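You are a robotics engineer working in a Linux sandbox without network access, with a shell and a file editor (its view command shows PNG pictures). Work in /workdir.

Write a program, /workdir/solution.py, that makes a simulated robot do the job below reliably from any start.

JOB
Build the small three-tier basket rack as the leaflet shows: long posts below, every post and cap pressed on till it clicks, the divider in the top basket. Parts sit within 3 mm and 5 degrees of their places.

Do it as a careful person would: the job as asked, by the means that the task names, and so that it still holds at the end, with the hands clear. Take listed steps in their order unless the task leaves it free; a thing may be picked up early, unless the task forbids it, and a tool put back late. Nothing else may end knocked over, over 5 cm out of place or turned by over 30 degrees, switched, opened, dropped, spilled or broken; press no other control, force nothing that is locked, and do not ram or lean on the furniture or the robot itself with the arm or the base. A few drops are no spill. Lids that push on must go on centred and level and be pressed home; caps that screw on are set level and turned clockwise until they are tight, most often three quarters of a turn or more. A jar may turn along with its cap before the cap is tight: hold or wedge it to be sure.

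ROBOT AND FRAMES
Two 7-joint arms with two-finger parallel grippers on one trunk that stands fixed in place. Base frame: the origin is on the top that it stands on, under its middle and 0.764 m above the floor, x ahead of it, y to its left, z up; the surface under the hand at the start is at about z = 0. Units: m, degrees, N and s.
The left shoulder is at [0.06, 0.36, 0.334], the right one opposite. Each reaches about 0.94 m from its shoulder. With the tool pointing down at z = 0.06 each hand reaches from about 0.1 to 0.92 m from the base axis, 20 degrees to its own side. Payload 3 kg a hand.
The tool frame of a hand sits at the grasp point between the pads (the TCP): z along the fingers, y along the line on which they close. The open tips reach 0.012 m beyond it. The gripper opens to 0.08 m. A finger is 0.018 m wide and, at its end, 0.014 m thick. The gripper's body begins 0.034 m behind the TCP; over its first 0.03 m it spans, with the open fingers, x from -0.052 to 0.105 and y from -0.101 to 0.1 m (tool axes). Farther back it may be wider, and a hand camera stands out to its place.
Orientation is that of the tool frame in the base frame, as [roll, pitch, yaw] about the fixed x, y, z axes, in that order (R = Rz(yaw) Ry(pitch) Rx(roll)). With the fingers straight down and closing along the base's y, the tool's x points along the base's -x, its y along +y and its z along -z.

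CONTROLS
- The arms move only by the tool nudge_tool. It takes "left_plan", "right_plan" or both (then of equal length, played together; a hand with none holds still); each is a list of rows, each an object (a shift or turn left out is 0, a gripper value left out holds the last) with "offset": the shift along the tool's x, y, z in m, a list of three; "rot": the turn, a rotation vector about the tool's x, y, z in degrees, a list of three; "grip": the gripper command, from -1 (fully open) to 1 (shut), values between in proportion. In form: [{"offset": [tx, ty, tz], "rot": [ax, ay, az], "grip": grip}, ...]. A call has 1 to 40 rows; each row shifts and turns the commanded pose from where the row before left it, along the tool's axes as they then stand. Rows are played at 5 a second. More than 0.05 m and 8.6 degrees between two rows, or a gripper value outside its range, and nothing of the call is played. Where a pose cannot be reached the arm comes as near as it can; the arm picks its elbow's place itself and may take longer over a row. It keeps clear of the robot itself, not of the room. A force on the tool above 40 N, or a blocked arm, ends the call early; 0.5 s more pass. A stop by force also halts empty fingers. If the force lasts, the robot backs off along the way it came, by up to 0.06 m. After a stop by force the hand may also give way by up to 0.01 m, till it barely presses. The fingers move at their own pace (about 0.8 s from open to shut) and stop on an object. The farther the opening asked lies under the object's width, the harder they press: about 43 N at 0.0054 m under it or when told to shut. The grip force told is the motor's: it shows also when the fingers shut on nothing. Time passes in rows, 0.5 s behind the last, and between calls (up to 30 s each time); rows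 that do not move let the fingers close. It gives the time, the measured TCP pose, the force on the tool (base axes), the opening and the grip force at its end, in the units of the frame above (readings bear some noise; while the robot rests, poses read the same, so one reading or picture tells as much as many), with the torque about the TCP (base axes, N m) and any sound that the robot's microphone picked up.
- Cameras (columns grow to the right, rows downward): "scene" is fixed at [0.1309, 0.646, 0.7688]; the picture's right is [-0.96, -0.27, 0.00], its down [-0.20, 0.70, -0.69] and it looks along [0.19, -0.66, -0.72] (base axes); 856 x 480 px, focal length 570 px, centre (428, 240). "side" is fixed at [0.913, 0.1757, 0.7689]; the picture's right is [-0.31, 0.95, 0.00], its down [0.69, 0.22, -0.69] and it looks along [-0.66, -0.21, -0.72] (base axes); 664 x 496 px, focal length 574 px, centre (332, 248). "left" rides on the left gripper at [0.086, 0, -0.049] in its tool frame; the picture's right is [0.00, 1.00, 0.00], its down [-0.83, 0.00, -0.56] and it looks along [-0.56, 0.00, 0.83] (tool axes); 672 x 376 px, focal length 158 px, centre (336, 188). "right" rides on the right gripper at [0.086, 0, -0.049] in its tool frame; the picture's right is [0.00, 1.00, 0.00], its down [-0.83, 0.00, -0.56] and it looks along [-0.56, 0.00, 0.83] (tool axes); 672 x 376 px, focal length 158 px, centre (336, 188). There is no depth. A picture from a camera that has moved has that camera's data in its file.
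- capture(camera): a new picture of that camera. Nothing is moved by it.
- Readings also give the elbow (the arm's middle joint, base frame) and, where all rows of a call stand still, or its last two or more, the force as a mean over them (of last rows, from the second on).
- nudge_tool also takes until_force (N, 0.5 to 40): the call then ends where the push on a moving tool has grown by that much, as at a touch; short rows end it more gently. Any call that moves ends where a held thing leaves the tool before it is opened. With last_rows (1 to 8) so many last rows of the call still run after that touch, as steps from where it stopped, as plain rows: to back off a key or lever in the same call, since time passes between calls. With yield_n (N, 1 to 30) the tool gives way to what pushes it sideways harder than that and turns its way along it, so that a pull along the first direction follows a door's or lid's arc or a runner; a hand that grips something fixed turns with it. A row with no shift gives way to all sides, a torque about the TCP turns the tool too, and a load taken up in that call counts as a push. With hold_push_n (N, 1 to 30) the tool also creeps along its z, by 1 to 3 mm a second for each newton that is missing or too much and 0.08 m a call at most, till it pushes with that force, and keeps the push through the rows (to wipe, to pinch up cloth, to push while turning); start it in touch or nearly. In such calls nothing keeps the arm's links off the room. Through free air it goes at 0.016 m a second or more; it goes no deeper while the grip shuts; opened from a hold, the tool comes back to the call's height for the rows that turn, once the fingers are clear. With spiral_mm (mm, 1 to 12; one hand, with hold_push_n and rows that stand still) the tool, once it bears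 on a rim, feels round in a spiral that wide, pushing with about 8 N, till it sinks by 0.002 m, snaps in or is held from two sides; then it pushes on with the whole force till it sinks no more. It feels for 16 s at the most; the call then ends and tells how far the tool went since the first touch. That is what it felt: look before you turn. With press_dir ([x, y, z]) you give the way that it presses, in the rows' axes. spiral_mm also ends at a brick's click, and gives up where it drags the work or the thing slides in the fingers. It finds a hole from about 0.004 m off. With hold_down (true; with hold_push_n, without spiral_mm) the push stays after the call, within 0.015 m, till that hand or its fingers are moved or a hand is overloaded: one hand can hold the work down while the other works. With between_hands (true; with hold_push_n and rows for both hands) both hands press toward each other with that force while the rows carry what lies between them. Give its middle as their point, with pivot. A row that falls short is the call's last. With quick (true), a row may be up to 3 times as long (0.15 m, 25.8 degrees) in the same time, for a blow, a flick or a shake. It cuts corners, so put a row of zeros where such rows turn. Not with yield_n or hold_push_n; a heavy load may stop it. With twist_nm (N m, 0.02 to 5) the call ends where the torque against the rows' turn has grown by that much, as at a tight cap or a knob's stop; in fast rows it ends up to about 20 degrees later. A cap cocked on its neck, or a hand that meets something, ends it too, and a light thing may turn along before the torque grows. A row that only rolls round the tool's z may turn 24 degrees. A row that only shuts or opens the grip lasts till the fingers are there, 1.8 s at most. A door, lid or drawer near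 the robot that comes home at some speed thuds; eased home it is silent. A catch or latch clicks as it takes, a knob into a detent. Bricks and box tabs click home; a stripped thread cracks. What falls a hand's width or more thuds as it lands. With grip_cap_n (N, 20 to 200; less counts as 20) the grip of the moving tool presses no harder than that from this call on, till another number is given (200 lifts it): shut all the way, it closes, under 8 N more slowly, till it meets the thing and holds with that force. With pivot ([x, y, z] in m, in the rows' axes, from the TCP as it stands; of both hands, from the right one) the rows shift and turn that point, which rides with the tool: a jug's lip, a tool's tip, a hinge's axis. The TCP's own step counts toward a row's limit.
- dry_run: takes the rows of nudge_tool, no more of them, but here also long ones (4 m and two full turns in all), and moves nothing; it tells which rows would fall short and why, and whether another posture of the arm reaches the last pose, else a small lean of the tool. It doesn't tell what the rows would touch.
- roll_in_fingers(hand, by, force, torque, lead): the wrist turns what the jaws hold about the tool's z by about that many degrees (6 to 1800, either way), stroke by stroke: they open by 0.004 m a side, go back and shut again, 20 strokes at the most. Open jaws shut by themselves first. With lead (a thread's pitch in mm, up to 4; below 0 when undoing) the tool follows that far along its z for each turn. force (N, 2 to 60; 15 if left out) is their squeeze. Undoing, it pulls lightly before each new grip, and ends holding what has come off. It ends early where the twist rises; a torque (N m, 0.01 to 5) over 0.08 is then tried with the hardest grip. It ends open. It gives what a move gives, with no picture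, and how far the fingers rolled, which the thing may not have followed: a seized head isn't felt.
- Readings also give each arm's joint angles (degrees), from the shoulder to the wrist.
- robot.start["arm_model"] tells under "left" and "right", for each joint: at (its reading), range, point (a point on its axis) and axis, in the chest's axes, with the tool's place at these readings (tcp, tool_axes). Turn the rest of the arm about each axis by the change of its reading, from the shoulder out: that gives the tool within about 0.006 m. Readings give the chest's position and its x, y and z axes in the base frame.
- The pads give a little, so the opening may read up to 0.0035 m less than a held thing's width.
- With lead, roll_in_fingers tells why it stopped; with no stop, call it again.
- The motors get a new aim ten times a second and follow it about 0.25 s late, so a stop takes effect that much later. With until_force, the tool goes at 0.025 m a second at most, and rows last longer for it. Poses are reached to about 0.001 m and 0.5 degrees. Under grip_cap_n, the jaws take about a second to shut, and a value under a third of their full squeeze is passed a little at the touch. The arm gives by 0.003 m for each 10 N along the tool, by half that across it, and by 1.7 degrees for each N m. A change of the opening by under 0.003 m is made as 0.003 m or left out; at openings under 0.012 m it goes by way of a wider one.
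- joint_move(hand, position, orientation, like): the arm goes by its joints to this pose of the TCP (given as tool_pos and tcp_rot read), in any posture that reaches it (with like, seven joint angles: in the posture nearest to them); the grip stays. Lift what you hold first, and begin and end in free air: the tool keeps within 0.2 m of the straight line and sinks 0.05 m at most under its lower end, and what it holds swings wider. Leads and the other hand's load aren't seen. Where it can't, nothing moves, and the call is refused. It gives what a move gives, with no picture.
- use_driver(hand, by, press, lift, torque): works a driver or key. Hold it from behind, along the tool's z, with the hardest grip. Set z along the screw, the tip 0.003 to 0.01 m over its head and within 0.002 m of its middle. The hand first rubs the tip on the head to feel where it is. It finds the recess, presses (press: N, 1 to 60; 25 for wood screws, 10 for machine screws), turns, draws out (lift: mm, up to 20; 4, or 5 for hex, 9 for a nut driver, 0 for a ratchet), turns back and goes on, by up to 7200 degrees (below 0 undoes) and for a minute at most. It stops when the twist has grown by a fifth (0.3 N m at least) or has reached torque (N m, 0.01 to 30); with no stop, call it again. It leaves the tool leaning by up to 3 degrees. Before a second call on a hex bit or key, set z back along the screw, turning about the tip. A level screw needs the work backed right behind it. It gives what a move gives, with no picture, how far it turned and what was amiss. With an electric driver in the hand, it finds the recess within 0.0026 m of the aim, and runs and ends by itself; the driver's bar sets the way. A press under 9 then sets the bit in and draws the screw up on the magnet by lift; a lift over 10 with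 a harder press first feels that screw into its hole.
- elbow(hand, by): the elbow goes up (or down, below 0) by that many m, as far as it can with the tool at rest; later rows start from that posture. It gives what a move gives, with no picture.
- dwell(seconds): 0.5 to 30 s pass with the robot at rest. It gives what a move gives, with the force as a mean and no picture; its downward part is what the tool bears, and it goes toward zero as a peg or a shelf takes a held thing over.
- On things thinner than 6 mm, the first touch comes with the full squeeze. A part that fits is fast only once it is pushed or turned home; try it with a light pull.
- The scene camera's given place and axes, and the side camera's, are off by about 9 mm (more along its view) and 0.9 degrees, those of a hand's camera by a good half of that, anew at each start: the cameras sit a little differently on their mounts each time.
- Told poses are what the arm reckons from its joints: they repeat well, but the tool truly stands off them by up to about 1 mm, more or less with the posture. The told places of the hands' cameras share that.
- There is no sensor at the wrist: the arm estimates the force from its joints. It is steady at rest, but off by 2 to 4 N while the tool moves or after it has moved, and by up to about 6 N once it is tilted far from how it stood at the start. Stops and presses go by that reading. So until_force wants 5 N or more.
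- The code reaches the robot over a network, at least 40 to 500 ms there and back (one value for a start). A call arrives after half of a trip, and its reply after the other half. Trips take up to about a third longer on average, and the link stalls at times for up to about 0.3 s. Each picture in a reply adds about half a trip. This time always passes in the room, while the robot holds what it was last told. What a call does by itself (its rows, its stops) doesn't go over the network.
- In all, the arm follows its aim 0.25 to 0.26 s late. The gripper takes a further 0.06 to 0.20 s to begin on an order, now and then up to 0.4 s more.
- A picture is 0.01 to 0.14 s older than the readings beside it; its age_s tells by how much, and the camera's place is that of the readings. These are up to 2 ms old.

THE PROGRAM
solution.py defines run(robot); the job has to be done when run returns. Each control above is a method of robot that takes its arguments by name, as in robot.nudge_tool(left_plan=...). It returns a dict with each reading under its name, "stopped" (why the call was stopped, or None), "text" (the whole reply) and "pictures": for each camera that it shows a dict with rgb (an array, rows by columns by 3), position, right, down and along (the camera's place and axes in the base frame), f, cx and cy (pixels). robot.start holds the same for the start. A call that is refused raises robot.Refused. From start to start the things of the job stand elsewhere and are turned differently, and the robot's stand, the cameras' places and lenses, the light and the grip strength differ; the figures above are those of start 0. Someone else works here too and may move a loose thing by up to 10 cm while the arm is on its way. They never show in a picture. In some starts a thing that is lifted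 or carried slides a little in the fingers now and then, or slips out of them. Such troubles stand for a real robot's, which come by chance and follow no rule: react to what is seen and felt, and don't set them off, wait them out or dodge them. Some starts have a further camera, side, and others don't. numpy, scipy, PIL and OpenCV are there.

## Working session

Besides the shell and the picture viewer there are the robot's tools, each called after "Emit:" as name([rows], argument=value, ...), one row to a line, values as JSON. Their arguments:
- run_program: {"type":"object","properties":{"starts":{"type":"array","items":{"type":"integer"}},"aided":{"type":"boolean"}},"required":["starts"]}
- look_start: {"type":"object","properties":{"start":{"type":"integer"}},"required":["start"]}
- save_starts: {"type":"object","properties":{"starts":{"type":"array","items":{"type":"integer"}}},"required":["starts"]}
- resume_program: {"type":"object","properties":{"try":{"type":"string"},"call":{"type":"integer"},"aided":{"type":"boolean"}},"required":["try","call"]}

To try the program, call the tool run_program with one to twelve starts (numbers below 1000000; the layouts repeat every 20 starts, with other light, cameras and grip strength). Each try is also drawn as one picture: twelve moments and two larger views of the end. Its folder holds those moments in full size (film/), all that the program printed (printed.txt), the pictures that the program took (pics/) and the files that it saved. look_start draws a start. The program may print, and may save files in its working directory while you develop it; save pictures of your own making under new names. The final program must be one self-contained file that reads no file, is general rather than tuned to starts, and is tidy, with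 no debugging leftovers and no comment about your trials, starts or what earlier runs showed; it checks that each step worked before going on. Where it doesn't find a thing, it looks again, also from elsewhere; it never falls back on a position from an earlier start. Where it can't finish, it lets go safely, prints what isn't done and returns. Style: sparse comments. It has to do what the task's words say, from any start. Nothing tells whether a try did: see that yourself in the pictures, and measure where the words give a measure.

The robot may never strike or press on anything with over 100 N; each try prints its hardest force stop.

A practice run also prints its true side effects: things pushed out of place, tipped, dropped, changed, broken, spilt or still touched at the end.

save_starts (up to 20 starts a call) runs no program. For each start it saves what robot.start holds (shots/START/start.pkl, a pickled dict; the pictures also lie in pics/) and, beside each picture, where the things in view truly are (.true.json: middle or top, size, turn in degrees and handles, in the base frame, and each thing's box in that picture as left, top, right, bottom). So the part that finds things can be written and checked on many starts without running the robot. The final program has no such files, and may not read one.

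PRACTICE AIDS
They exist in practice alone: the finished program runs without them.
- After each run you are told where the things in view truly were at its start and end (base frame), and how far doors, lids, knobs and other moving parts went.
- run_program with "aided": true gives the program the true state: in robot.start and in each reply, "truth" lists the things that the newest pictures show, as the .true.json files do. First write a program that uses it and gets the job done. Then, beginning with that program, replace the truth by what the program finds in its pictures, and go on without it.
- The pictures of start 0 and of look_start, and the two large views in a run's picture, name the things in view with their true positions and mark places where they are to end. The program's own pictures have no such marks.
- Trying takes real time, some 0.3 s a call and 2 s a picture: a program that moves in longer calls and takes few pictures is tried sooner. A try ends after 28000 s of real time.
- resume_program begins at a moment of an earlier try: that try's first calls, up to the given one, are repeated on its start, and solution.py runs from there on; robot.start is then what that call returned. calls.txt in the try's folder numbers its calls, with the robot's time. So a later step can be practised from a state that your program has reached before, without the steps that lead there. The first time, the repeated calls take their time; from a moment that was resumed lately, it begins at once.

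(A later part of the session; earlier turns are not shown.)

Emit:
run_program(starts=[40,41,42,43,45,47,49,52,53,56,57,58])

```text
start 40: the program ran to its end; ended at 1134 s after 747 calls; force stops 0; side effects: none; picture: runs/021_start40/film.png
truly, at the start (base frame, m): small footed basket middle [0.31, 0.02, 0.041], turned -90.0 degrees; small basket middle [0.41, 0.265, 0.032], turned -90.0 degrees; small basket middle [0.41, -0.225, 0.032], turned -90.0 degrees; basket divider middle [0.45, -0.04, 0.035], turned -90.0 degrees; long post middle [0.26, 0.185, 0.06], turned -90.0 degrees; long post middle [0.26, 0.235, 0.06], turned -90.0 degrees; long post middle [0.26, 0.285, 0.06], turned -90.0 degrees; long post middle [0.26, 0.335, 0.06], turned -90.0 degrees; short post middle [0.26, -0.145, 0.05], turned -90.0 degrees; short post middle [0.26, -0.195, 0.05], turned -90.0 degrees; short post middle [0.26, -0.245, 0.05], turned -90.0 degrees; short post middle [0.26, -0.295, 0.05], turned -90.0 degrees; post cap middle [0.43, -0.087, 0.02], turned 64.0 degrees; post cap middle [0.505, 0.167, 0.02], turned 63.0 degrees; post cap middle [0.479, 0.107, 0.02], turned -170.0 degrees; post cap middle [0.306, 0.217, 0.02], turned -78.0 degrees
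truly, at the end (base frame, m): small footed basket middle [0.312, 0.019, 0.041], turned -88.0 degrees; small basket middle [0.312, 0.018, 0.127], turned -88.0 degrees; small basket middle [0.312, 0.019, 0.198], turned 92.0 degrees; basket divider middle [0.314, 0.019, 0.204], turned 92.0 degrees; long post middle [0.37, -0.066, 0.111], turned -94.0 degrees; long post middle [0.365, 0.107, 0.111], turned -20.0 degrees; long post middle [0.255, 0.104, 0.111], turned 163.0 degrees; long post middle [0.26, -0.07, 0.111], turned -168.0 degrees; short post middle [0.255, 0.104, 0.192], turned 32.0 degrees; short post middle [0.37, -0.066, 0.192], turned 142.0 degrees; short post middle [0.365, 0.107, 0.192], turned -70.0 degrees; short post middle [0.26, -0.07, 0.192], turned 32.0 degrees; post cap middle [0.365, 0.107, 0.232], turned -165.0 degrees; post cap middle [0.255, 0.104, 0.232], turned 155.0 degrees; post cap middle [0.37, -0.066, 0.232], turned 52.0 degrees; post cap middle [0.26, -0.07, 0.232], turned -66.0 degrees
The rack is built.
cpu 103 calls 746

start 41: the program ran to its end; ended at 1529 s after 1068 calls; force stops 0; side effects: none; picture: runs/021_start41/film.png
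truly, at the start (base frame, m): small footed basket middle [0.307, -0.055, 0.041], turned -90.0 degrees; small basket middle [0.408, 0.19, 0.032], turned -90.0 degrees; small basket middle [0.399, -0.316, 0.032], turned -125.0 degrees; basket divider middle [0.446, -0.116, 0.035], turned -90.0 degrees; long post middle [0.258, 0.111, 0.06], turned -90.0 degrees; long post middle [0.258, 0.161, 0.06], turned -90.0 degrees; long post middle [0.259, 0.211, 0.06], turned -90.0 degrees; long post middle [0.259, 0.261, 0.06], turned -90.0 degrees; short post middle [0.256, -0.219, 0.05], turned -90.0 degrees; short post middle [0.255, -0.269, 0.05], turned -90.0 degrees; short post middle [0.255, -0.319, 0.05], turned -90.0 degrees; short post middle [0.254, -0.369, 0.05], turned -90.0 degrees; post cap middle [0.422, 0.045, 0.02], turned -90.0 degrees; post cap middle [0.467, 0.056, 0.02], turned 171.0 degrees; post cap middle [0.482, -0.066, 0.02], turned -48.0 degrees; post cap middle [0.511, 0.078, 0.02], turned -65.0 degrees
truly, at the end (base frame, m): small footed basket middle [0.305, -0.056, 0.041], turned -90.0 degrees; small basket middle [0.305, -0.056, 0.198], turned 91.0 degrees; small basket middle [0.305, -0.056, 0.127], turned -90.0 degrees; basket divider middle [0.446, -0.116, 0.035], turned -90.0 degrees; long post middle [0.36, 0.031, 0.111], turned -31.0 degrees; long post middle [0.25, 0.031, 0.111], turned 157.0 degrees; long post middle [0.361, -0.143, 0.111], turned -105.0 degrees; long post middle [0.251, -0.143, 0.111], turned -171.0 degrees; short post middle [0.251, -0.144, 0.192], turned 120.0 degrees; short post middle [0.36, 0.031, 0.192], turned -70.0 degrees; short post middle [0.361, -0.143, 0.192], turned -140.0 degrees; short post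 middle [0.25, 0.031, 0.192], turned 150.0 degrees; post cap middle [0.361, -0.143, 0.232], turned -114.0 degrees; post cap middle [0.25, 0.031, 0.232], turned 51.0 degrees; post cap middle [0.36, 0.031, 0.232], turned 122.0 degrees; post cap middle [0.476, 0.016, 0.018], turned -109.0 degrees
Looking again: the left arm falls short.
Looking again: the left arm falls short.
Looking again: left arm: stopped in row 13 (left hand): the held thing left the tool; the commanded pose is now the measured one.
Looking again: left arm: stopped in row 6 (left hand): the held thing left the tool; the commanded pose is now the measured one.
Looking again: no cap is within reach.
Looking again: no cap is within reach.
Looking again: no cap is within reach.
Looking again: no cap is within reach.
Looking again: no cap is within reach.
Not done: cap (1), divider (1).
cpu 137 calls 1066

start 42: the program ran to its end; ended at 1196 s after 806 calls; force stops 0; side effects: none; picture: runs/021_start42/film.png
truly, at the start (base frame, m): small footed basket middle [0.302, 0.019, 0.041], turned -92.0 degrees; small basket middle [0.408, 0.262, 0.032], turned -92.0 degrees; small basket middle [0.436, -0.24, 0.032], turned 11.0 degrees; basket divider middle [0.44, -0.044, 0.035], turned -92.0 degrees; long post middle [0.256, 0.186, 0.06], turned -92.0 degrees; long post middle [0.258, 0.236, 0.06], turned -92.0 degrees; long post middle [0.259, 0.286, 0.06], turned -92.0 degrees; long post middle [0.26, 0.336, 0.06], turned -92.0 degrees; short post middle [0.247, -0.144, 0.05], turned -92.0 degrees; short post middle [0.246, -0.194, 0.05], turned -92.0 degrees; short post middle [0.244, -0.244, 0.05], turned -92.0 degrees; short post middle [0.243, -0.294, 0.05],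 turned -92.0 degrees; post cap middle [0.296, 0.181, 0.02], turned -32.0 degrees; post cap middle [0.41, -0.096, 0.02], turned 139.0 degrees; post cap middle [0.414, 0.038, 0.02], turned -11.0 degrees; post cap middle [0.471, -0.103, 0.02], turned -71.0 degrees
truly, at the end (base frame, m): small footed basket middle [0.3, 0.018, 0.041], turned -91.0 degrees; small basket middle [0.3, 0.018, 0.127], turned -91.0 degrees; small basket middle [0.3, 0.018, 0.198], turned 88.0 degrees; basket divider middle [0.302, 0.018, 0.204], turned 88.0 degrees; long post middle [0.353, -0.071, 0.111], turned -98.0 degrees; long post middle [0.357, 0.103, 0.111], turned -28.0 degrees; long post middle [0.247, 0.106, 0.111], turned 165.0 degrees; long post middle [0.243, -0.068, 0.111], turned -172.0 degrees; short post middle [0.247, 0.106, 0.192], turned -103.0 degrees; short post middle [0.353, -0.071, 0.192], turned -144.0 degrees; short post middle [0.357, 0.103, 0.192], turned -74.0 degrees; short post middle [0.243, -0.068, 0.192], turned 45.0 degrees; post cap middle [0.353, -0.071, 0.232], turned -113.0 degrees; post cap middle [0.357, 0.103, 0.232], turned 138.0 degrees; post cap middle [0.243, -0.068, 0.232], turned -172.0 degrees; post cap middle [0.247, 0.106, 0.232], turned 148.0 degrees
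Looking again: the left arm falls short.
The rack is built.
cpu 151 calls 806

start 43: the program ran to its end; ended at 1354 s after 860 calls; force stops 0; side effects: none; picture: runs/021_start43/film.png
truly, at the start (base frame, m): small footed basket middle [0.31, 0.02, 0.041], turned -90.0 degrees; small basket middle [0.41, 0.265, 0.032], turned -90.0 degrees; small basket middle [0.41, -0.225, 0.032], turned -90.0 degrees; basket divider middle [0.45, -0.04, 0.035], turned -90.0 degrees; long post middle [0.26, 0.185, 0.06], turned -90.0 degrees; long post middle [0.26, 0.235, 0.06], turned -90.0 degrees; long post middle [0.26, 0.285, 0.06], turned -90.0 degrees; long post middle [0.26, 0.335, 0.06], turned -90.0 degrees; short post middle [0.26, -0.145, 0.05], turned -90.0 degrees; short post middle [0.26, -0.195, 0.05], turned -90.0 degrees; short post middle [0.26, -0.245, 0.05], turned -90.0 degrees; short post middle [0.26, -0.295, 0.05], turned -90.0 degrees; post cap middle [0.507, 0.124, 0.02], turned 12.0 degrees; post cap middle [0.423, -0.068, 0.02], turned 142.0 degrees; post cap middle [0.467, 0.091, 0.02], turned -14.0 degrees; post cap middle [0.468, 0.008, 0.02], turned -126.0 degrees
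truly, at the end (base frame, m): small footed basket middle [0.268, 0.063, 0.041], turned -90.0 degrees; small basket middle [0.268, 0.063, 0.127], turned -90.0 degrees; small basket middle [0.268, 0.063, 0.198], turned 90.0 degrees; basket divider middle [0.267, 0.062, 0.204], turned 90.0 degrees; long post middle [0.323, -0.024, 0.111], turned -114.0 degrees; long post middle [0.322, 0.15, 0.111], turned -29.0 degrees; long post middle [0.212, 0.149, 0.111], turned 10.0 degrees; long post middle [0.213, -0.025, 0.111], turned 180.0 degrees; short post middle [0.323, -0.024, 0.192], turned -40.0 degrees; short post middle [0.213, -0.025, 0.192], turned 20.0 degrees; short post middle [0.322, 0.15, 0.192], turned -80.0 degrees; short post middle [0.212, 0.149, 0.192], turned -120.0 degrees; post cap middle [0.323, -0.024, 0.232], turned 103.0 degrees; post cap middle [0.322, 0.15, 0.232], turned 132.0 degrees; post cap middle [0.212, 0.149, 0.232], turned 55.0 degrees; post cap middle [0.213, -0.025, 0.232], turned -86.0 degrees
Looking again: the fingers met something at the cap.
Looking again: the cap does not rest where it was put.
The rack is built.
cpu 135 calls 859

start 45: the program ran to its end; ended at 1652 s after 974 calls; force stops 0; side effects: none; picture: runs/021_start45/film.png
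truly, at the start (base frame, m): small footed basket middle [0.31, 0.02, 0.041], turned -90.0 degrees; small basket middle [0.419, 0.281, 0.032], turned 95.0 degrees; small basket middle [0.41, -0.225, 0.032], turned -90.0 degrees; basket divider middle [0.45, -0.04, 0.035], turned -90.0 degrees; long post middle [0.26, 0.185, 0.06], turned -90.0 degrees; long post middle [0.26, 0.235, 0.06], turned -90.0 degrees; long post middle [0.26, 0.285, 0.06], turned -90.0 degrees; long post middle [0.26, 0.335, 0.06], turned -90.0 degrees; short post middle [0.26, -0.145, 0.05], turned -90.0 degrees; short post middle [0.26, -0.195, 0.05], turned -90.0 degrees; short post middle [0.26, -0.245, 0.05], turned -90.0 degrees; short post middle [0.26, -0.295, 0.05], turned -90.0 degrees; post cap middle [0.311, 0.235, 0.02], turned 39.0 degrees; post cap middle [0.441, -0.067, 0.02], turned 63.0 degrees; post cap middle [0.471, 0.021, 0.02], turned 8.0 degrees; post cap middle [0.425, 0.016, 0.02], turned 135.0 degrees
truly, at the end (base frame, m): small footed basket middle [0.339, 0.083, 0.041], turned -88.0 degrees; small basket middle [0.339, 0.083, 0.127], turned 92.0 degrees; small basket middle [0.161, -0.136, 0.031], turned 170.0 degrees; basket divider middle [0.454, -0.04, 0.035], turned -90.0 degrees; long post middle [0.397, -0.002, 0.111], turned -109.0 degrees; long post middle [0.39, 0.172, 0.111], turned -17.0 degrees; long post middle [0.28, 0.167, 0.111], turned 161.0 degrees; long post middle [0.288, -0.007, 0.111], turned -168.0 degrees; short post middle [0.288, -0.007, 0.192], turned 153.0 degrees; short post middle [0.397, -0.002, 0.192], turned -149.0 degrees; short post middle [0.39, 0.172, 0.192], turned -78.0 degrees; short post middle [0.28, 0.167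, 0.192], turned -17.0 degrees; post cap middle [0.311, 0.235, 0.02], turned 39.0 degrees; post cap middle [0.441, -0.067, 0.02], turned 63.0 degrees; post cap middle [0.48, 0.24, 0.02], turned -22.0 degrees; post cap middle [0.441, 0.263, 0.02], turned -64.0 degrees
Looking again: the fingers met something at the cap.
Looking again: the basket is not in the fingers.
Looking again: no basket is within reach.
Looking again: no basket is within reach.
Looking again: no basket is within reach.
Looking again: no basket is within reach.
Looking again: no basket is within reach.
~~~^^^^^^^^^^^^^^^^^
  File "solution.py", line 822, in line
    return self.play([displaced(self.aim, error * s) for s in np.arange(1, n + 1) / n], **options)
           ~~~~~~~~~^^^^^^^^^^^^^^^^^^^^^^^^^^^^^^^^^^^^^^^^^^^^^^^^^^^^^^^^^^^^^^^^^^^^^^^^^^^^^^
  File "solution.py", line 809, in play
    reply = self.link.call('nudge_tool', **{f'{self.name}_plan': rows}, **options)
  File "solution.py", line 1687, in call
    if r['time'] > 1650: raise RuntimeError('development time limit')
                         ^^^^^^^^^^^^^^^^^^^^^^^^^^^^^^^^^^^^^^^^^^^^
RuntimeError: development time limit

cpu 229 calls 973

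start 47: the program ran to its end; ended at 1651 s after 1061 calls; force stops 0; side effects: none; picture: runs/021_start47/film.png
truly, at the start (base frame, m): small footed basket middle [0.306, -0.061, 0.041], turned -90.0 degrees; small basket middle [0.404, 0.184, 0.032], turned -90.0 degrees; small basket middle [0.408, -0.305, 0.032], turned -90.0 degrees; basket divider middle [0.446, -0.12, 0.035], turned -90.0 degrees; long post middle [0.254, 0.103, 0.06], turned -90.0 degrees; long post middle [0.254, 0.153, 0.06], turned -90.0 degrees; long post middle [0.253, 0.203, 0.06], turned -90.0 degrees; long post middle [0.253, 0.253, 0.06], turned -90.0 degrees; short post middle [0.257, -0.227, 0.05], turned -90.0 degrees; short post middle [0.258, -0.277, 0.05], turned -90.0 degrees; short post middle [0.258, -0.327, 0.05], turned -90.0 degrees; short post middle [0.258, -0.377, 0.05], turned -90.0 degrees; post cap middle [0.433, 0.023, 0.02], turned 144.0 degrees; post cap middle [0.296, -0.232, 0.02], turned 119.0 degrees; post cap middle [0.401, -0.078, 0.02], turned 133.0 degrees; post cap middle [0.45, -0.147, 0.02], turned -135.0 degrees
truly, at the end (base frame, m): small footed basket middle [0.305, -0.065, 0.041], turned -89.0 degrees; small basket middle [0.305, -0.065, 0.127], turned 91.0 degrees; small basket middle [0.305, -0.065, 0.198], turned 91.0 degrees; basket divider middle [0.446, -0.12, 0.035], turned -90.0 degrees; long post middle [0.358, 0.023, 0.111], turned -36.0 degrees; long post middle [0.248, 0.021, 0.111], turned 162.0 degrees; long post middle [0.361, -0.151, 0.111], turned -99.0 degrees; long post middle [0.252, -0.153, 0.111], turned -75.0 degrees; short post middle [0.252, -0.153, 0.192], turned 141.0 degrees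; short post middle [0.358, 0.023, 0.192], turned -69.0 degrees; short post middle [0.361, -0.151, 0.192], turned -149.0 degrees; short post middle [0.248, 0.021, 0.192], turned 1.0 degrees; post cap middle [0.251, -0.153, 0.233], turned -28.0 degrees; post cap middle [0.417, 0.012, 0.018], turned 134.0 degrees; post cap middle [0.361, -0.151, 0.232], turned 173.0 degrees; post cap middle [0.358, 0.023, 0.232], turned 136.0 degrees
Looking again: left arm: stopped in row 6 (left hand): the held thing left the tool; the commanded pose is now the measured one.
Looking again: the long post does not go on.
Looking again: the right arm falls short.
Looking again: no cap is within reach.
ove(poses[stage[-1]], **options)
    ~~~~~~~~~^^^^^^^^^^^^^^^^^^^^^^^^^^^^^
  File "solution.py", line 826, in move
    if not self.play(self.between(self.aim, goal) + [goal], **options):
           ~~~~~~~~~^^^^^^^^^^^^^^^^^^^^^^^^^^^^^^^^^^^^^^^^^^^^^^^^^^
  File "solution.py", line 809, in play
    reply = self.link.call('nudge_tool', **{f'{self.name}_plan': rows}, **options)
  File "solution.py", line 1687, in call
    if r['time'] > 1650: raise RuntimeError('development time limit')
                         ^^^^^^^^^^^^^^^^^^^^^^^^^^^^^^^^^^^^^^^^^^^^
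RuntimeError: development time limit

cpu 202 calls 1059

start 49: the program ran to its end; ended at 1544 s after 909 calls; force stops 0; side effects: none; picture: runs/021_start49/film.png
truly, at the start (base frame, m): small footed basket middle [0.31, 0.02, 0.041], turned -90.0 degrees; small basket middle [0.41, 0.265, 0.032], turned -90.0 degrees; small basket middle [0.422, -0.245, 0.032], turned 12.0 degrees; basket divider middle [0.45, -0.04, 0.035], turned -90.0 degrees; long post middle [0.26, 0.185, 0.06], turned -90.0 degrees; long post middle [0.26, 0.235, 0.06], turned -90.0 degrees; long post middle [0.26, 0.285, 0.06], turned -90.0 degrees; long post middle [0.26, 0.335, 0.06], turned -90.0 degrees; short post middle [0.26, -0.145, 0.05], turned -90.0 degrees; short post middle [0.26, -0.195, 0.05], turned -90.0 degrees; short post middle [0.26, -0.245, 0.05], turned -90.0 degrees; short post middle [0.26, -0.295, 0.05], turned -90.0 degrees; post cap middle [0.439, -0.079, 0.02], turned -120.0 degrees; post cap middle [0.333, -0.106, 0.02], turned 122.0 degrees; post cap middle [0.449, 0.103, 0.02], turned 158.0 degrees; post cap middle [0.3, 0.179, 0.02], turned 54.0 degrees
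truly, at the end (base frame, m): small footed basket middle [0.307, 0.019, 0.041], turned -93.0 degrees; small basket middle [0.307, 0.019, 0.127], turned -93.0 degrees; small basket middle [0.307, 0.019, 0.198], turned 87.0 degrees; basket divider middle [0.45, -0.04, 0.035], turned -90.0 degrees; long post middle [0.358, -0.071, 0.111], turned -103.0 degrees; long post middle [0.367, 0.103, 0.111], turned -25.0 degrees; long post middle [0.257, 0.108, 0.111], turned 130.0 degrees; long post middle [0.248, -0.066, 0.111], turned -148.0 degrees; short post middle [0.257, 0.108, 0.192], turned -64.0 degrees; short post middle [0.367, 0.103, 0.192], turned -143.0 degrees; short post middle [0.358, -0.071, 0.192], turned -153.0 degrees; short post middle [0.248, -0.066, 0.192], turned 27.0 degrees; post cap middle [0.367, 0.103, 0.232], turned -173.0 degrees; post cap middle [0.333, -0.106, 0.02], turned 122.0 degrees; post cap middle [0.248, -0.066, 0.232], turned -25.0 degrees; post cap middle [0.358, -0.071, 0.232], turned -9.0 degrees
Looking again: the cap is no longer where it was.
Looking again: the left hand met something.
Looking again: the left hand met something.
Looking again: no cap is within reach.
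Looking again: no cap is within reach.
Looking again: no cap is within reach.
Looking again: no cap is within reach.
Looking again: no cap is within reach.
Looking again: no cap is within reach.
Not done: cap (1), divider (1).
cpu 158 calls 909

start 52: the program ran to its end; ended at 1311 s after 921 calls; force stops 0; side effects: none; picture: runs/021_start52/film.png
truly, at the start (base frame, m): small footed basket middle [0.31, 0.02, 0.041], turned -90.0 degrees; small basket middle [0.4, 0.309, 0.032], turned 176.0 degrees; small basket middle [0.415, -0.237, 0.032], turned 83.0 degrees; basket divider middle [0.45, -0.04, 0.035], turned -90.0 degrees; long post middle [0.26, 0.185, 0.06], turned -90.0 degrees; long post middle [0.26, 0.235, 0.06], turned -90.0 degrees; long post middle [0.26, 0.285, 0.06], turned -90.0 degrees; long post middle [0.26, 0.335, 0.06], turned -90.0 degrees; short post middle [0.26, -0.145, 0.05], turned -90.0 degrees; short post middle [0.26, -0.195, 0.05], turned -90.0 degrees; short post middle [0.26, -0.245, 0.05], turned -90.0 degrees; short post middle [0.26, -0.295, 0.05], turned -90.0 degrees; post cap middle [0.381, 0.177, 0.02], turned -21.0 degrees; post cap middle [0.332, 0.205, 0.02], turned 40.0 degrees; post cap middle [0.514, 0.185, 0.02], turned -83.0 degrees; post cap middle [0.488, -0.088, 0.02], turned 153.0 degrees
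truly, at the end (base frame, m): small footed basket middle [0.312, 0.019, 0.041], turned -90.0 degrees; small basket middle [0.312, 0.018, 0.127], turned -90.0 degrees; small basket middle [0.312, 0.019, 0.198], turned -90.0 degrees; basket divider middle [0.31, 0.018, 0.204], turned -90.0 degrees; long post middle [0.367, -0.068, 0.111], turned -97.0 degrees; long post middle [0.367, 0.106, 0.111], turned -26.0 degrees; long post middle [0.257, 0.106, 0.111], turned 169.0 degrees; long post middle [0.257, -0.068, 0.111], turned -166.0 degrees; short post middle [0.257, 0.106, 0.192], turned 20.0 degrees; short post middle [0.368, 0.106, 0.192], turned -140.0 degrees; short post middle [0.367, -0.068, 0.192], turned -151.0 degrees; short post middle [0.257, -0.068, 0.192], turned 30.0 degrees; post cap middle [0.368, 0.106, 0.232], turned 149.0 degrees; post cap middle [0.367, -0.068, 0.232], turned 29.0 degrees; post cap middle [0.257, 0.106, 0.232], turned 117.0 degrees; post cap middle [0.257, -0.068, 0.232], turned 12.0 degrees
Looking again: the basket does not sit in its place.
Looking again: the cap is no longer where it was.
The rack is built.
cpu 150 calls 920

start 53: the program ran to its end; ended at 1498 s after 941 calls; force stops 0; side effects: none; picture: runs/021_start53/film.png
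truly, at the start (base frame, m): small footed basket middle [0.312, -0.069, 0.041], turned -89.0 degrees; small basket middle [0.409, 0.178, 0.032], turned -89.0 degrees; small basket middle [0.415, -0.312, 0.032], turned -89.0 degrees; basket divider middle [0.453, -0.127, 0.035], turned -89.0 degrees; long post middle [0.26, 0.096, 0.06], turned -89.0 degrees; long post middle [0.259, 0.146, 0.06], turned -89.0 degrees; long post middle [0.259, 0.196, 0.06], turned -89.0 degrees; long post middle [0.258, 0.246, 0.06], turned -89.0 degrees; short post middle [0.264, -0.234, 0.05], turned -89.0 degrees; short post middle [0.265, -0.284, 0.05], turned -89.0 degrees; short post middle [0.265, -0.334, 0.05], turned -89.0 degrees; short post middle [0.266, -0.384, 0.05], turned -89.0 degrees; post cap middle [0.408, -0.06, 0.02], turned 78.0 degrees; post cap middle [0.499, 0.053, 0.02], turned -68.0 degrees; post cap middle [0.511, -0.27, 0.02], turned 68.0 degrees; post cap middle [0.309, -0.252, 0.02], turned 75.0 degrees
truly, at the end (base frame, m): small footed basket middle [0.31, -0.066, 0.041], turned -92.0 degrees; small basket middle [0.31, -0.066, 0.127], turned 88.0 degrees; small basket middle [0.31, -0.066, 0.198], turned -92.0 degrees; basket divider middle [0.308, -0.066, 0.204], turned -92.0 degrees; long post middle [0.368, 0.018, 0.111], turned -27.0 degrees; long post middle [0.258, 0.023, 0.111], turned 161.0 degrees; long post middle [0.361, -0.155, 0.111], turned -117.0 degrees; long post middle [0.252, -0.151, 0.111], turned 169.0 degrees; short post middle [0.252, -0.151, 0.192], turned 139.0 degrees; short post middle [0.368, 0.018, 0.192], turned -72.0 degrees; short post middle [0.361, -0.155, 0.192], turned -153.0 degrees; short post middle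 [0.258, 0.023, 0.192], turned -2.0 degrees; post cap middle [0.251, -0.151, 0.232], turned -64.0 degrees; post cap middle [0.361, -0.155, 0.232], turned 101.0 degrees; post cap middle [0.258, 0.023, 0.232], turned -63.0 degrees; post cap middle [0.368, 0.018, 0.232], turned 12.0 degrees
Looking again: the cap is no longer where it was.
The rack is built.
cpu 145 calls 940

start 56: the program ran to its end; ended at 1126 s after 798 calls; force stops 0; side effects: none; picture: runs/021_start56/film.png
truly, at the start (base frame, m): small footed basket middle [0.267, -0.032, 0.041], turned -90.0 degrees; small basket middle [0.371, 0.201, 0.032], turned -100.0 degrees; small basket middle [0.367, -0.277, 0.032], turned -90.0 degrees; basket divider middle [0.407, -0.092, 0.035], turned -90.0 degrees; long post middle [0.216, 0.133, 0.06], turned -90.0 degrees; long post middle [0.216, 0.183, 0.06], turned -90.0 degrees; long post middle [0.216, 0.233, 0.06], turned -90.0 degrees; long post middle [0.216, 0.283, 0.06], turned -90.0 degrees; short post middle [0.217, -0.197, 0.05], turned -90.0 degrees; short post middle [0.217, -0.247, 0.05], turned -90.0 degrees; short post middle [0.217, -0.297, 0.05], turned -90.0 degrees; short post middle [0.217, -0.347, 0.05], turned -90.0 degrees; post cap middle [0.459, -0.01, 0.02], turned -122.0 degrees; post cap middle [0.257, 0.13, 0.02], turned -82.0 degrees; post cap middle [0.434, 0.068, 0.02], turned -90.0 degrees; post cap middle [0.461, -0.2, 0.02], turned 176.0 degrees
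truly, at the end (base frame, m): small footed basket middle [0.27, -0.03, 0.041], turned -92.0 degrees; small basket middle [0.27, -0.03, 0.127], turned 88.0 degrees; small basket middle [0.27, -0.029, 0.198], turned 88.0 degrees; basket divider middle [0.268, -0.03, 0.204], turned -92.0 degrees; long post middle [0.328, 0.055, 0.111], turned -43.0 degrees; long post middle [0.218, 0.059, 0.111], turned 150.0 degrees; long post middle [0.322, -0.119, 0.111], turned -113.0 degrees; long post middle [0.212, -0.115, 0.111], turned 13.0 degrees; short post middle [0.212, -0.115, 0.192], turned 169.0 degrees; short post middle [0.328, 0.055, 0.192], turned -72.0 degrees; short post middle [0.322, -0.119, 0.192], turned -133.0 degrees; short post middle [0.218, 0.059, 0.192], turned -73.0 degrees; post cap middle [0.328, 0.055, 0.232], turned -11.0 degrees; post cap middle [0.218, 0.059, 0.232], turned 116.0 degrees; post cap middle [0.322, -0.119, 0.232], turned 128.0 degrees; post cap middle [0.212, -0.115, 0.232], turned 3.0 degrees
The rack is built.
cpu 146 calls 793

start 57: the program ran to its end; ended at 1651 s after 1052 calls; force stops 0; side effects: none; picture: runs/021_start57/film.png
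truly, at the start (base frame, m): small footed basket middle [0.306, -0.069, 0.041], turned -91.0 degrees; small basket middle [0.409, 0.175, 0.032], turned -91.0 degrees; small basket middle [0.403, -0.315, 0.032], turned -91.0 degrees; basket divider middle [0.445, -0.131, 0.035], turned -91.0 degrees; long post middle [0.258, 0.096, 0.06], turned -91.0 degrees; long post middle [0.258, 0.146, 0.06], turned -91.0 degrees; long post middle [0.259, 0.196, 0.06], turned -91.0 degrees; long post middle [0.259, 0.246, 0.06], turned -91.0 degrees; short post middle [0.254, -0.234, 0.05], turned -91.0 degrees; short post middle [0.253, -0.284, 0.05], turned -91.0 degrees; short post middle [0.253, -0.334, 0.05], turned -91.0 degrees; short post middle [0.252, -0.384, 0.05], turned -91.0 degrees; post cap middle [0.508, -0.168, 0.02], turned -85.0 degrees; post cap middle [0.461, 0.032, 0.02], turned -167.0 degrees; post cap middle [0.473, -0.064, 0.02], turned -1.0 degrees; post cap middle [0.416, -0.015, 0.02], turned -124.0 degrees
truly, at the end (base frame, m): small footed basket middle [0.352, -0.05, 0.041], turned -103.0 degrees; small basket middle [0.353, -0.05, 0.127], turned 77.0 degrees; small basket middle [0.403, -0.315, 0.032], turned -91.0 degrees; basket divider middle [0.445, -0.131, 0.035], turned -91.0 degrees; long post middle [0.425, 0.023, 0.111], turned -59.0 degrees; long post middle [0.318, 0.047, 0.111], turned 146.0 degrees; long post middle [0.387, -0.147, 0.111], turned -130.0 degrees; long post middle [0.28, -0.123, 0.111], turned 131.0 degrees; short post middle [0.28, -0.123, 0.192], turned 47.0 degrees; short post middle [0.425, 0.023, 0.192], turned -88.0 degrees; short post middle [0.387, -0.147, 0.192], turned -155.0 degrees; short post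 middle [0.251, 0.112, 0.017], turned -112.0 degrees; post cap middle [0.4, 0.181, 0.02], turned 135.0 degrees; post cap middle [0.466, 0.027, 0.018], turned 178.0 degrees; post cap middle [0.48, 0.14, 0.02], turned -1.0 degrees; post cap middle [0.44, 0.159, 0.02], turned -23.0 degrees
Looking again: the right hand met something.
Looking again: left arm: stopped in row 4 (left hand): the held thing left the tool; the commanded pose is now the measured one.
Looking again: the rack is no longer where it was.
Looking again: the short post is not under the fingers.
Looking again: the short post is not under the fingers.
Looking again: the short post is not under the fingers.
Looking again: the short post is not under the fingers.
 "solution.py", line 839, in cross
    self.take_posture(self.solve([self.T])[0][0])
    ~~~~~~~~~~~~~~~~~^^^^^^^^^^^^^^^^^^^^^^^^^^^^
  File "solution.py", line 845, in take_posture
    reply = self.link.call('joint_move', hand=self.name, position=list(self.reading('tool_pos')),
                           orientation=list(self.reading('tcp_rot')), like=list(map(float, joints)))
  File "solution.py", line 1687, in call
    if r['time'] > 1650: raise RuntimeError('development time limit')
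                         ^^^^^^^^^^^^^^^^^^^^^^^^^^^^^^^^^^^^^^^^^^^^
RuntimeError: development time limit

cpu 130 calls 1047

start 58: the program ran to its end; ended at 1295 s after 876 calls; force stops 0; side effects: none; picture: runs/021_start58/film.png
truly, at the start (base frame, m): small footed basket middle [0.31, 0.07, 0.041], turned -90.0 degrees; small basket middle [0.41, 0.315, 0.032], turned -90.0 degrees; small basket middle [0.441, -0.181, 0.032], turned 28.0 degrees; basket divider middle [0.45, 0.01, 0.035], turned -90.0 degrees; long post middle [0.26, 0.235, 0.06], turned -90.0 degrees; long post middle [0.26, 0.285, 0.06], turned -90.0 degrees; long post middle [0.26, 0.335, 0.06], turned -90.0 degrees; long post middle [0.26, 0.385, 0.06], turned -90.0 degrees; short post middle [0.26, -0.095, 0.05], turned -90.0 degrees; short post middle [0.26, -0.145, 0.05], turned -90.0 degrees; short post middle [0.26, -0.195, 0.05], turned -90.0 degrees; short post middle [0.26, -0.245, 0.05], turned -90.0 degrees; post cap middle [0.415, 0.086, 0.02], turned -148.0 degrees; post cap middle [0.42, -0.026, 0.02], turned -130.0 degrees; post cap middle [0.442, 0.174, 0.02], turned 44.0 degrees; post cap middle [0.486, 0.086, 0.02], turned -19.0 degrees
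truly, at the end (base frame, m): small footed basket middle [0.31, 0.067, 0.041], turned -90.0 degrees; small basket middle [0.31, 0.067, 0.127], turned -90.0 degrees; small basket middle [0.31, 0.067, 0.198], turned 90.0 degrees; basket divider middle [0.311, 0.067, 0.204], turned 90.0 degrees; long post middle [0.365, -0.02, 0.111], turned -99.0 degrees; long post middle [0.366, 0.154, 0.111], turned -25.0 degrees; long post middle [0.255, -0.02, 0.111], turned -159.0 degrees; long post middle [0.256, 0.154, 0.111], turned 140.0 degrees; short post middle [0.256, 0.154, 0.192], turned 20.0 degrees; short post middle [0.365, -0.02, 0.192], turned 139.0 degrees; short post middle [0.255, -0.02, 0.192], turned 30.0 degrees; short post middle [0.366, 0.154, 0.192], turned -80.0 degrees; post cap middle [0.365, -0.02, 0.232], turned -140.0 degrees; post cap middle [0.256, 0.154, 0.232], turned 12.0 degrees; post cap middle [0.366, 0.154, 0.232], turned 103.0 degrees; post cap middle [0.255, -0.02, 0.232], turned 67.0 degrees
The rack is built.
cpu 156 calls 872
```

```bash
cd /workdir; ls; wc -l src/*.py tail.py; cat lg.py; cat sh.sh
```

```text
__pycache__
base.py
c1.py
dev.py
e1.py
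e2.py
e3.py
e4.py
ed.py
exp.py
fa.py
fb.py
geo.py
inj.py
k0.npy
lg.py
mk.sh
mont.py
p1.py
p2.py
p3.py
pics
res.py
runs
sh.sh
sh_.py
shots
sl.py
snaps.py
snaps2.py
solution.py
src
src_bak_ctx5
start0
state.txt
summ.py
sv.py
t1.py
t2.py
t3.py
t4.py
t4b.py
t5.py
t6.py
t7.py
t8.py
tail.py
u1.py
u10.py
u11.py
u12.py
u13.py
u14.py
u15.py
u16.py
u2.py
u3.py
u4.py
u5.py
u6.py
u7.py
u8.py
u9.py
v
w1.py
w2.py
w3.py
wr.py
x0.npy
x1.py
x2.py
x3.py
x4.py
x5.py
x6.py
x7.py
x8.py
  208 src/a_model.py
  226 src/b_vision.py
  264 src/c_find.py
  210 src/d_arm.py
  323 src/e_plan.py
  442 src/f_job.py
  100 tail.py
 1773 total
# python3 lg.py RUN [all] : compact event log
import sys,re,glob
for d in [f'/workdir/runs/{sys.argv[1]}_start{s}' for s in sys.argv[2:]] or sorted(glob.glob(f'/workdir/runs/{sys.argv[1]}*')):
    print('==',d.split('/')[-1]); out=[]; last=''
    try: L=open(d+'/log.txt').read().splitlines()
    except OSError: continue
    for l in L:
        m=re.match(r'  #(\d+) t(\d+)',l)
        if m:
            last=f'#{m[1]}'
            if 'heard' in l: out.append('*'+l.split('heard:')[1].split('|')[0].strip())
            if 'stopped' in l and 'as much as was asked' not in l: out.append(f'[{last} '+l[l.index('stopped'):][:90]+']')
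        elif l.startswith('take'):
            w=l.split(); out.append(f"\n{last} take {l[5:].split('[')[0]}{'L' if 'left' in l else 'R'} c{w[w.index('cost')+1]}")
        elif l.startswith('  sight'):
            v=[float(x) for x in l.split('[')[1].split(']')[0].split()]; big=max(map(abs,v[:3]))>1.5 or max(map(abs,v[3:]))>2
            out.append('s'+(str(v) if big else ''))
        elif l.startswith('  mounted'):
            out.append('ok')
        elif l.startswith('TROUBLE'): out.append(f'\n{last} '+l)
        elif l.startswith(('put_down','press_pair')): out.append(('\n'+last+' ' if l[1]=='r' else '')+l.strip())
        elif l.startswith('  parts'): out.append('upd missing'+l.split('missing')[1])
        elif l.startswith('Traceback') or 'Error' in l: out.append('\n'+l)
        elif l.startswith('  note dry'): out.append('d')
        elif l.startswith('  note'): out.append(l[6:])
    print(' '.join(out)); print('end',[l[:14] for l in L if l.startswith('  #') and ' t' in l][-1:])
show () 
{ 
    awk -v a=$2 -v b=$3 '{ if (match($0,/^  #[0-9]+/)) n=substr($0,4,RLENGTH-3)+0; if (n>=a && n<=b) print }' runs/$1/log.txt | grep -v '#.* look ' | cut -c1-${4:-190}
}
```

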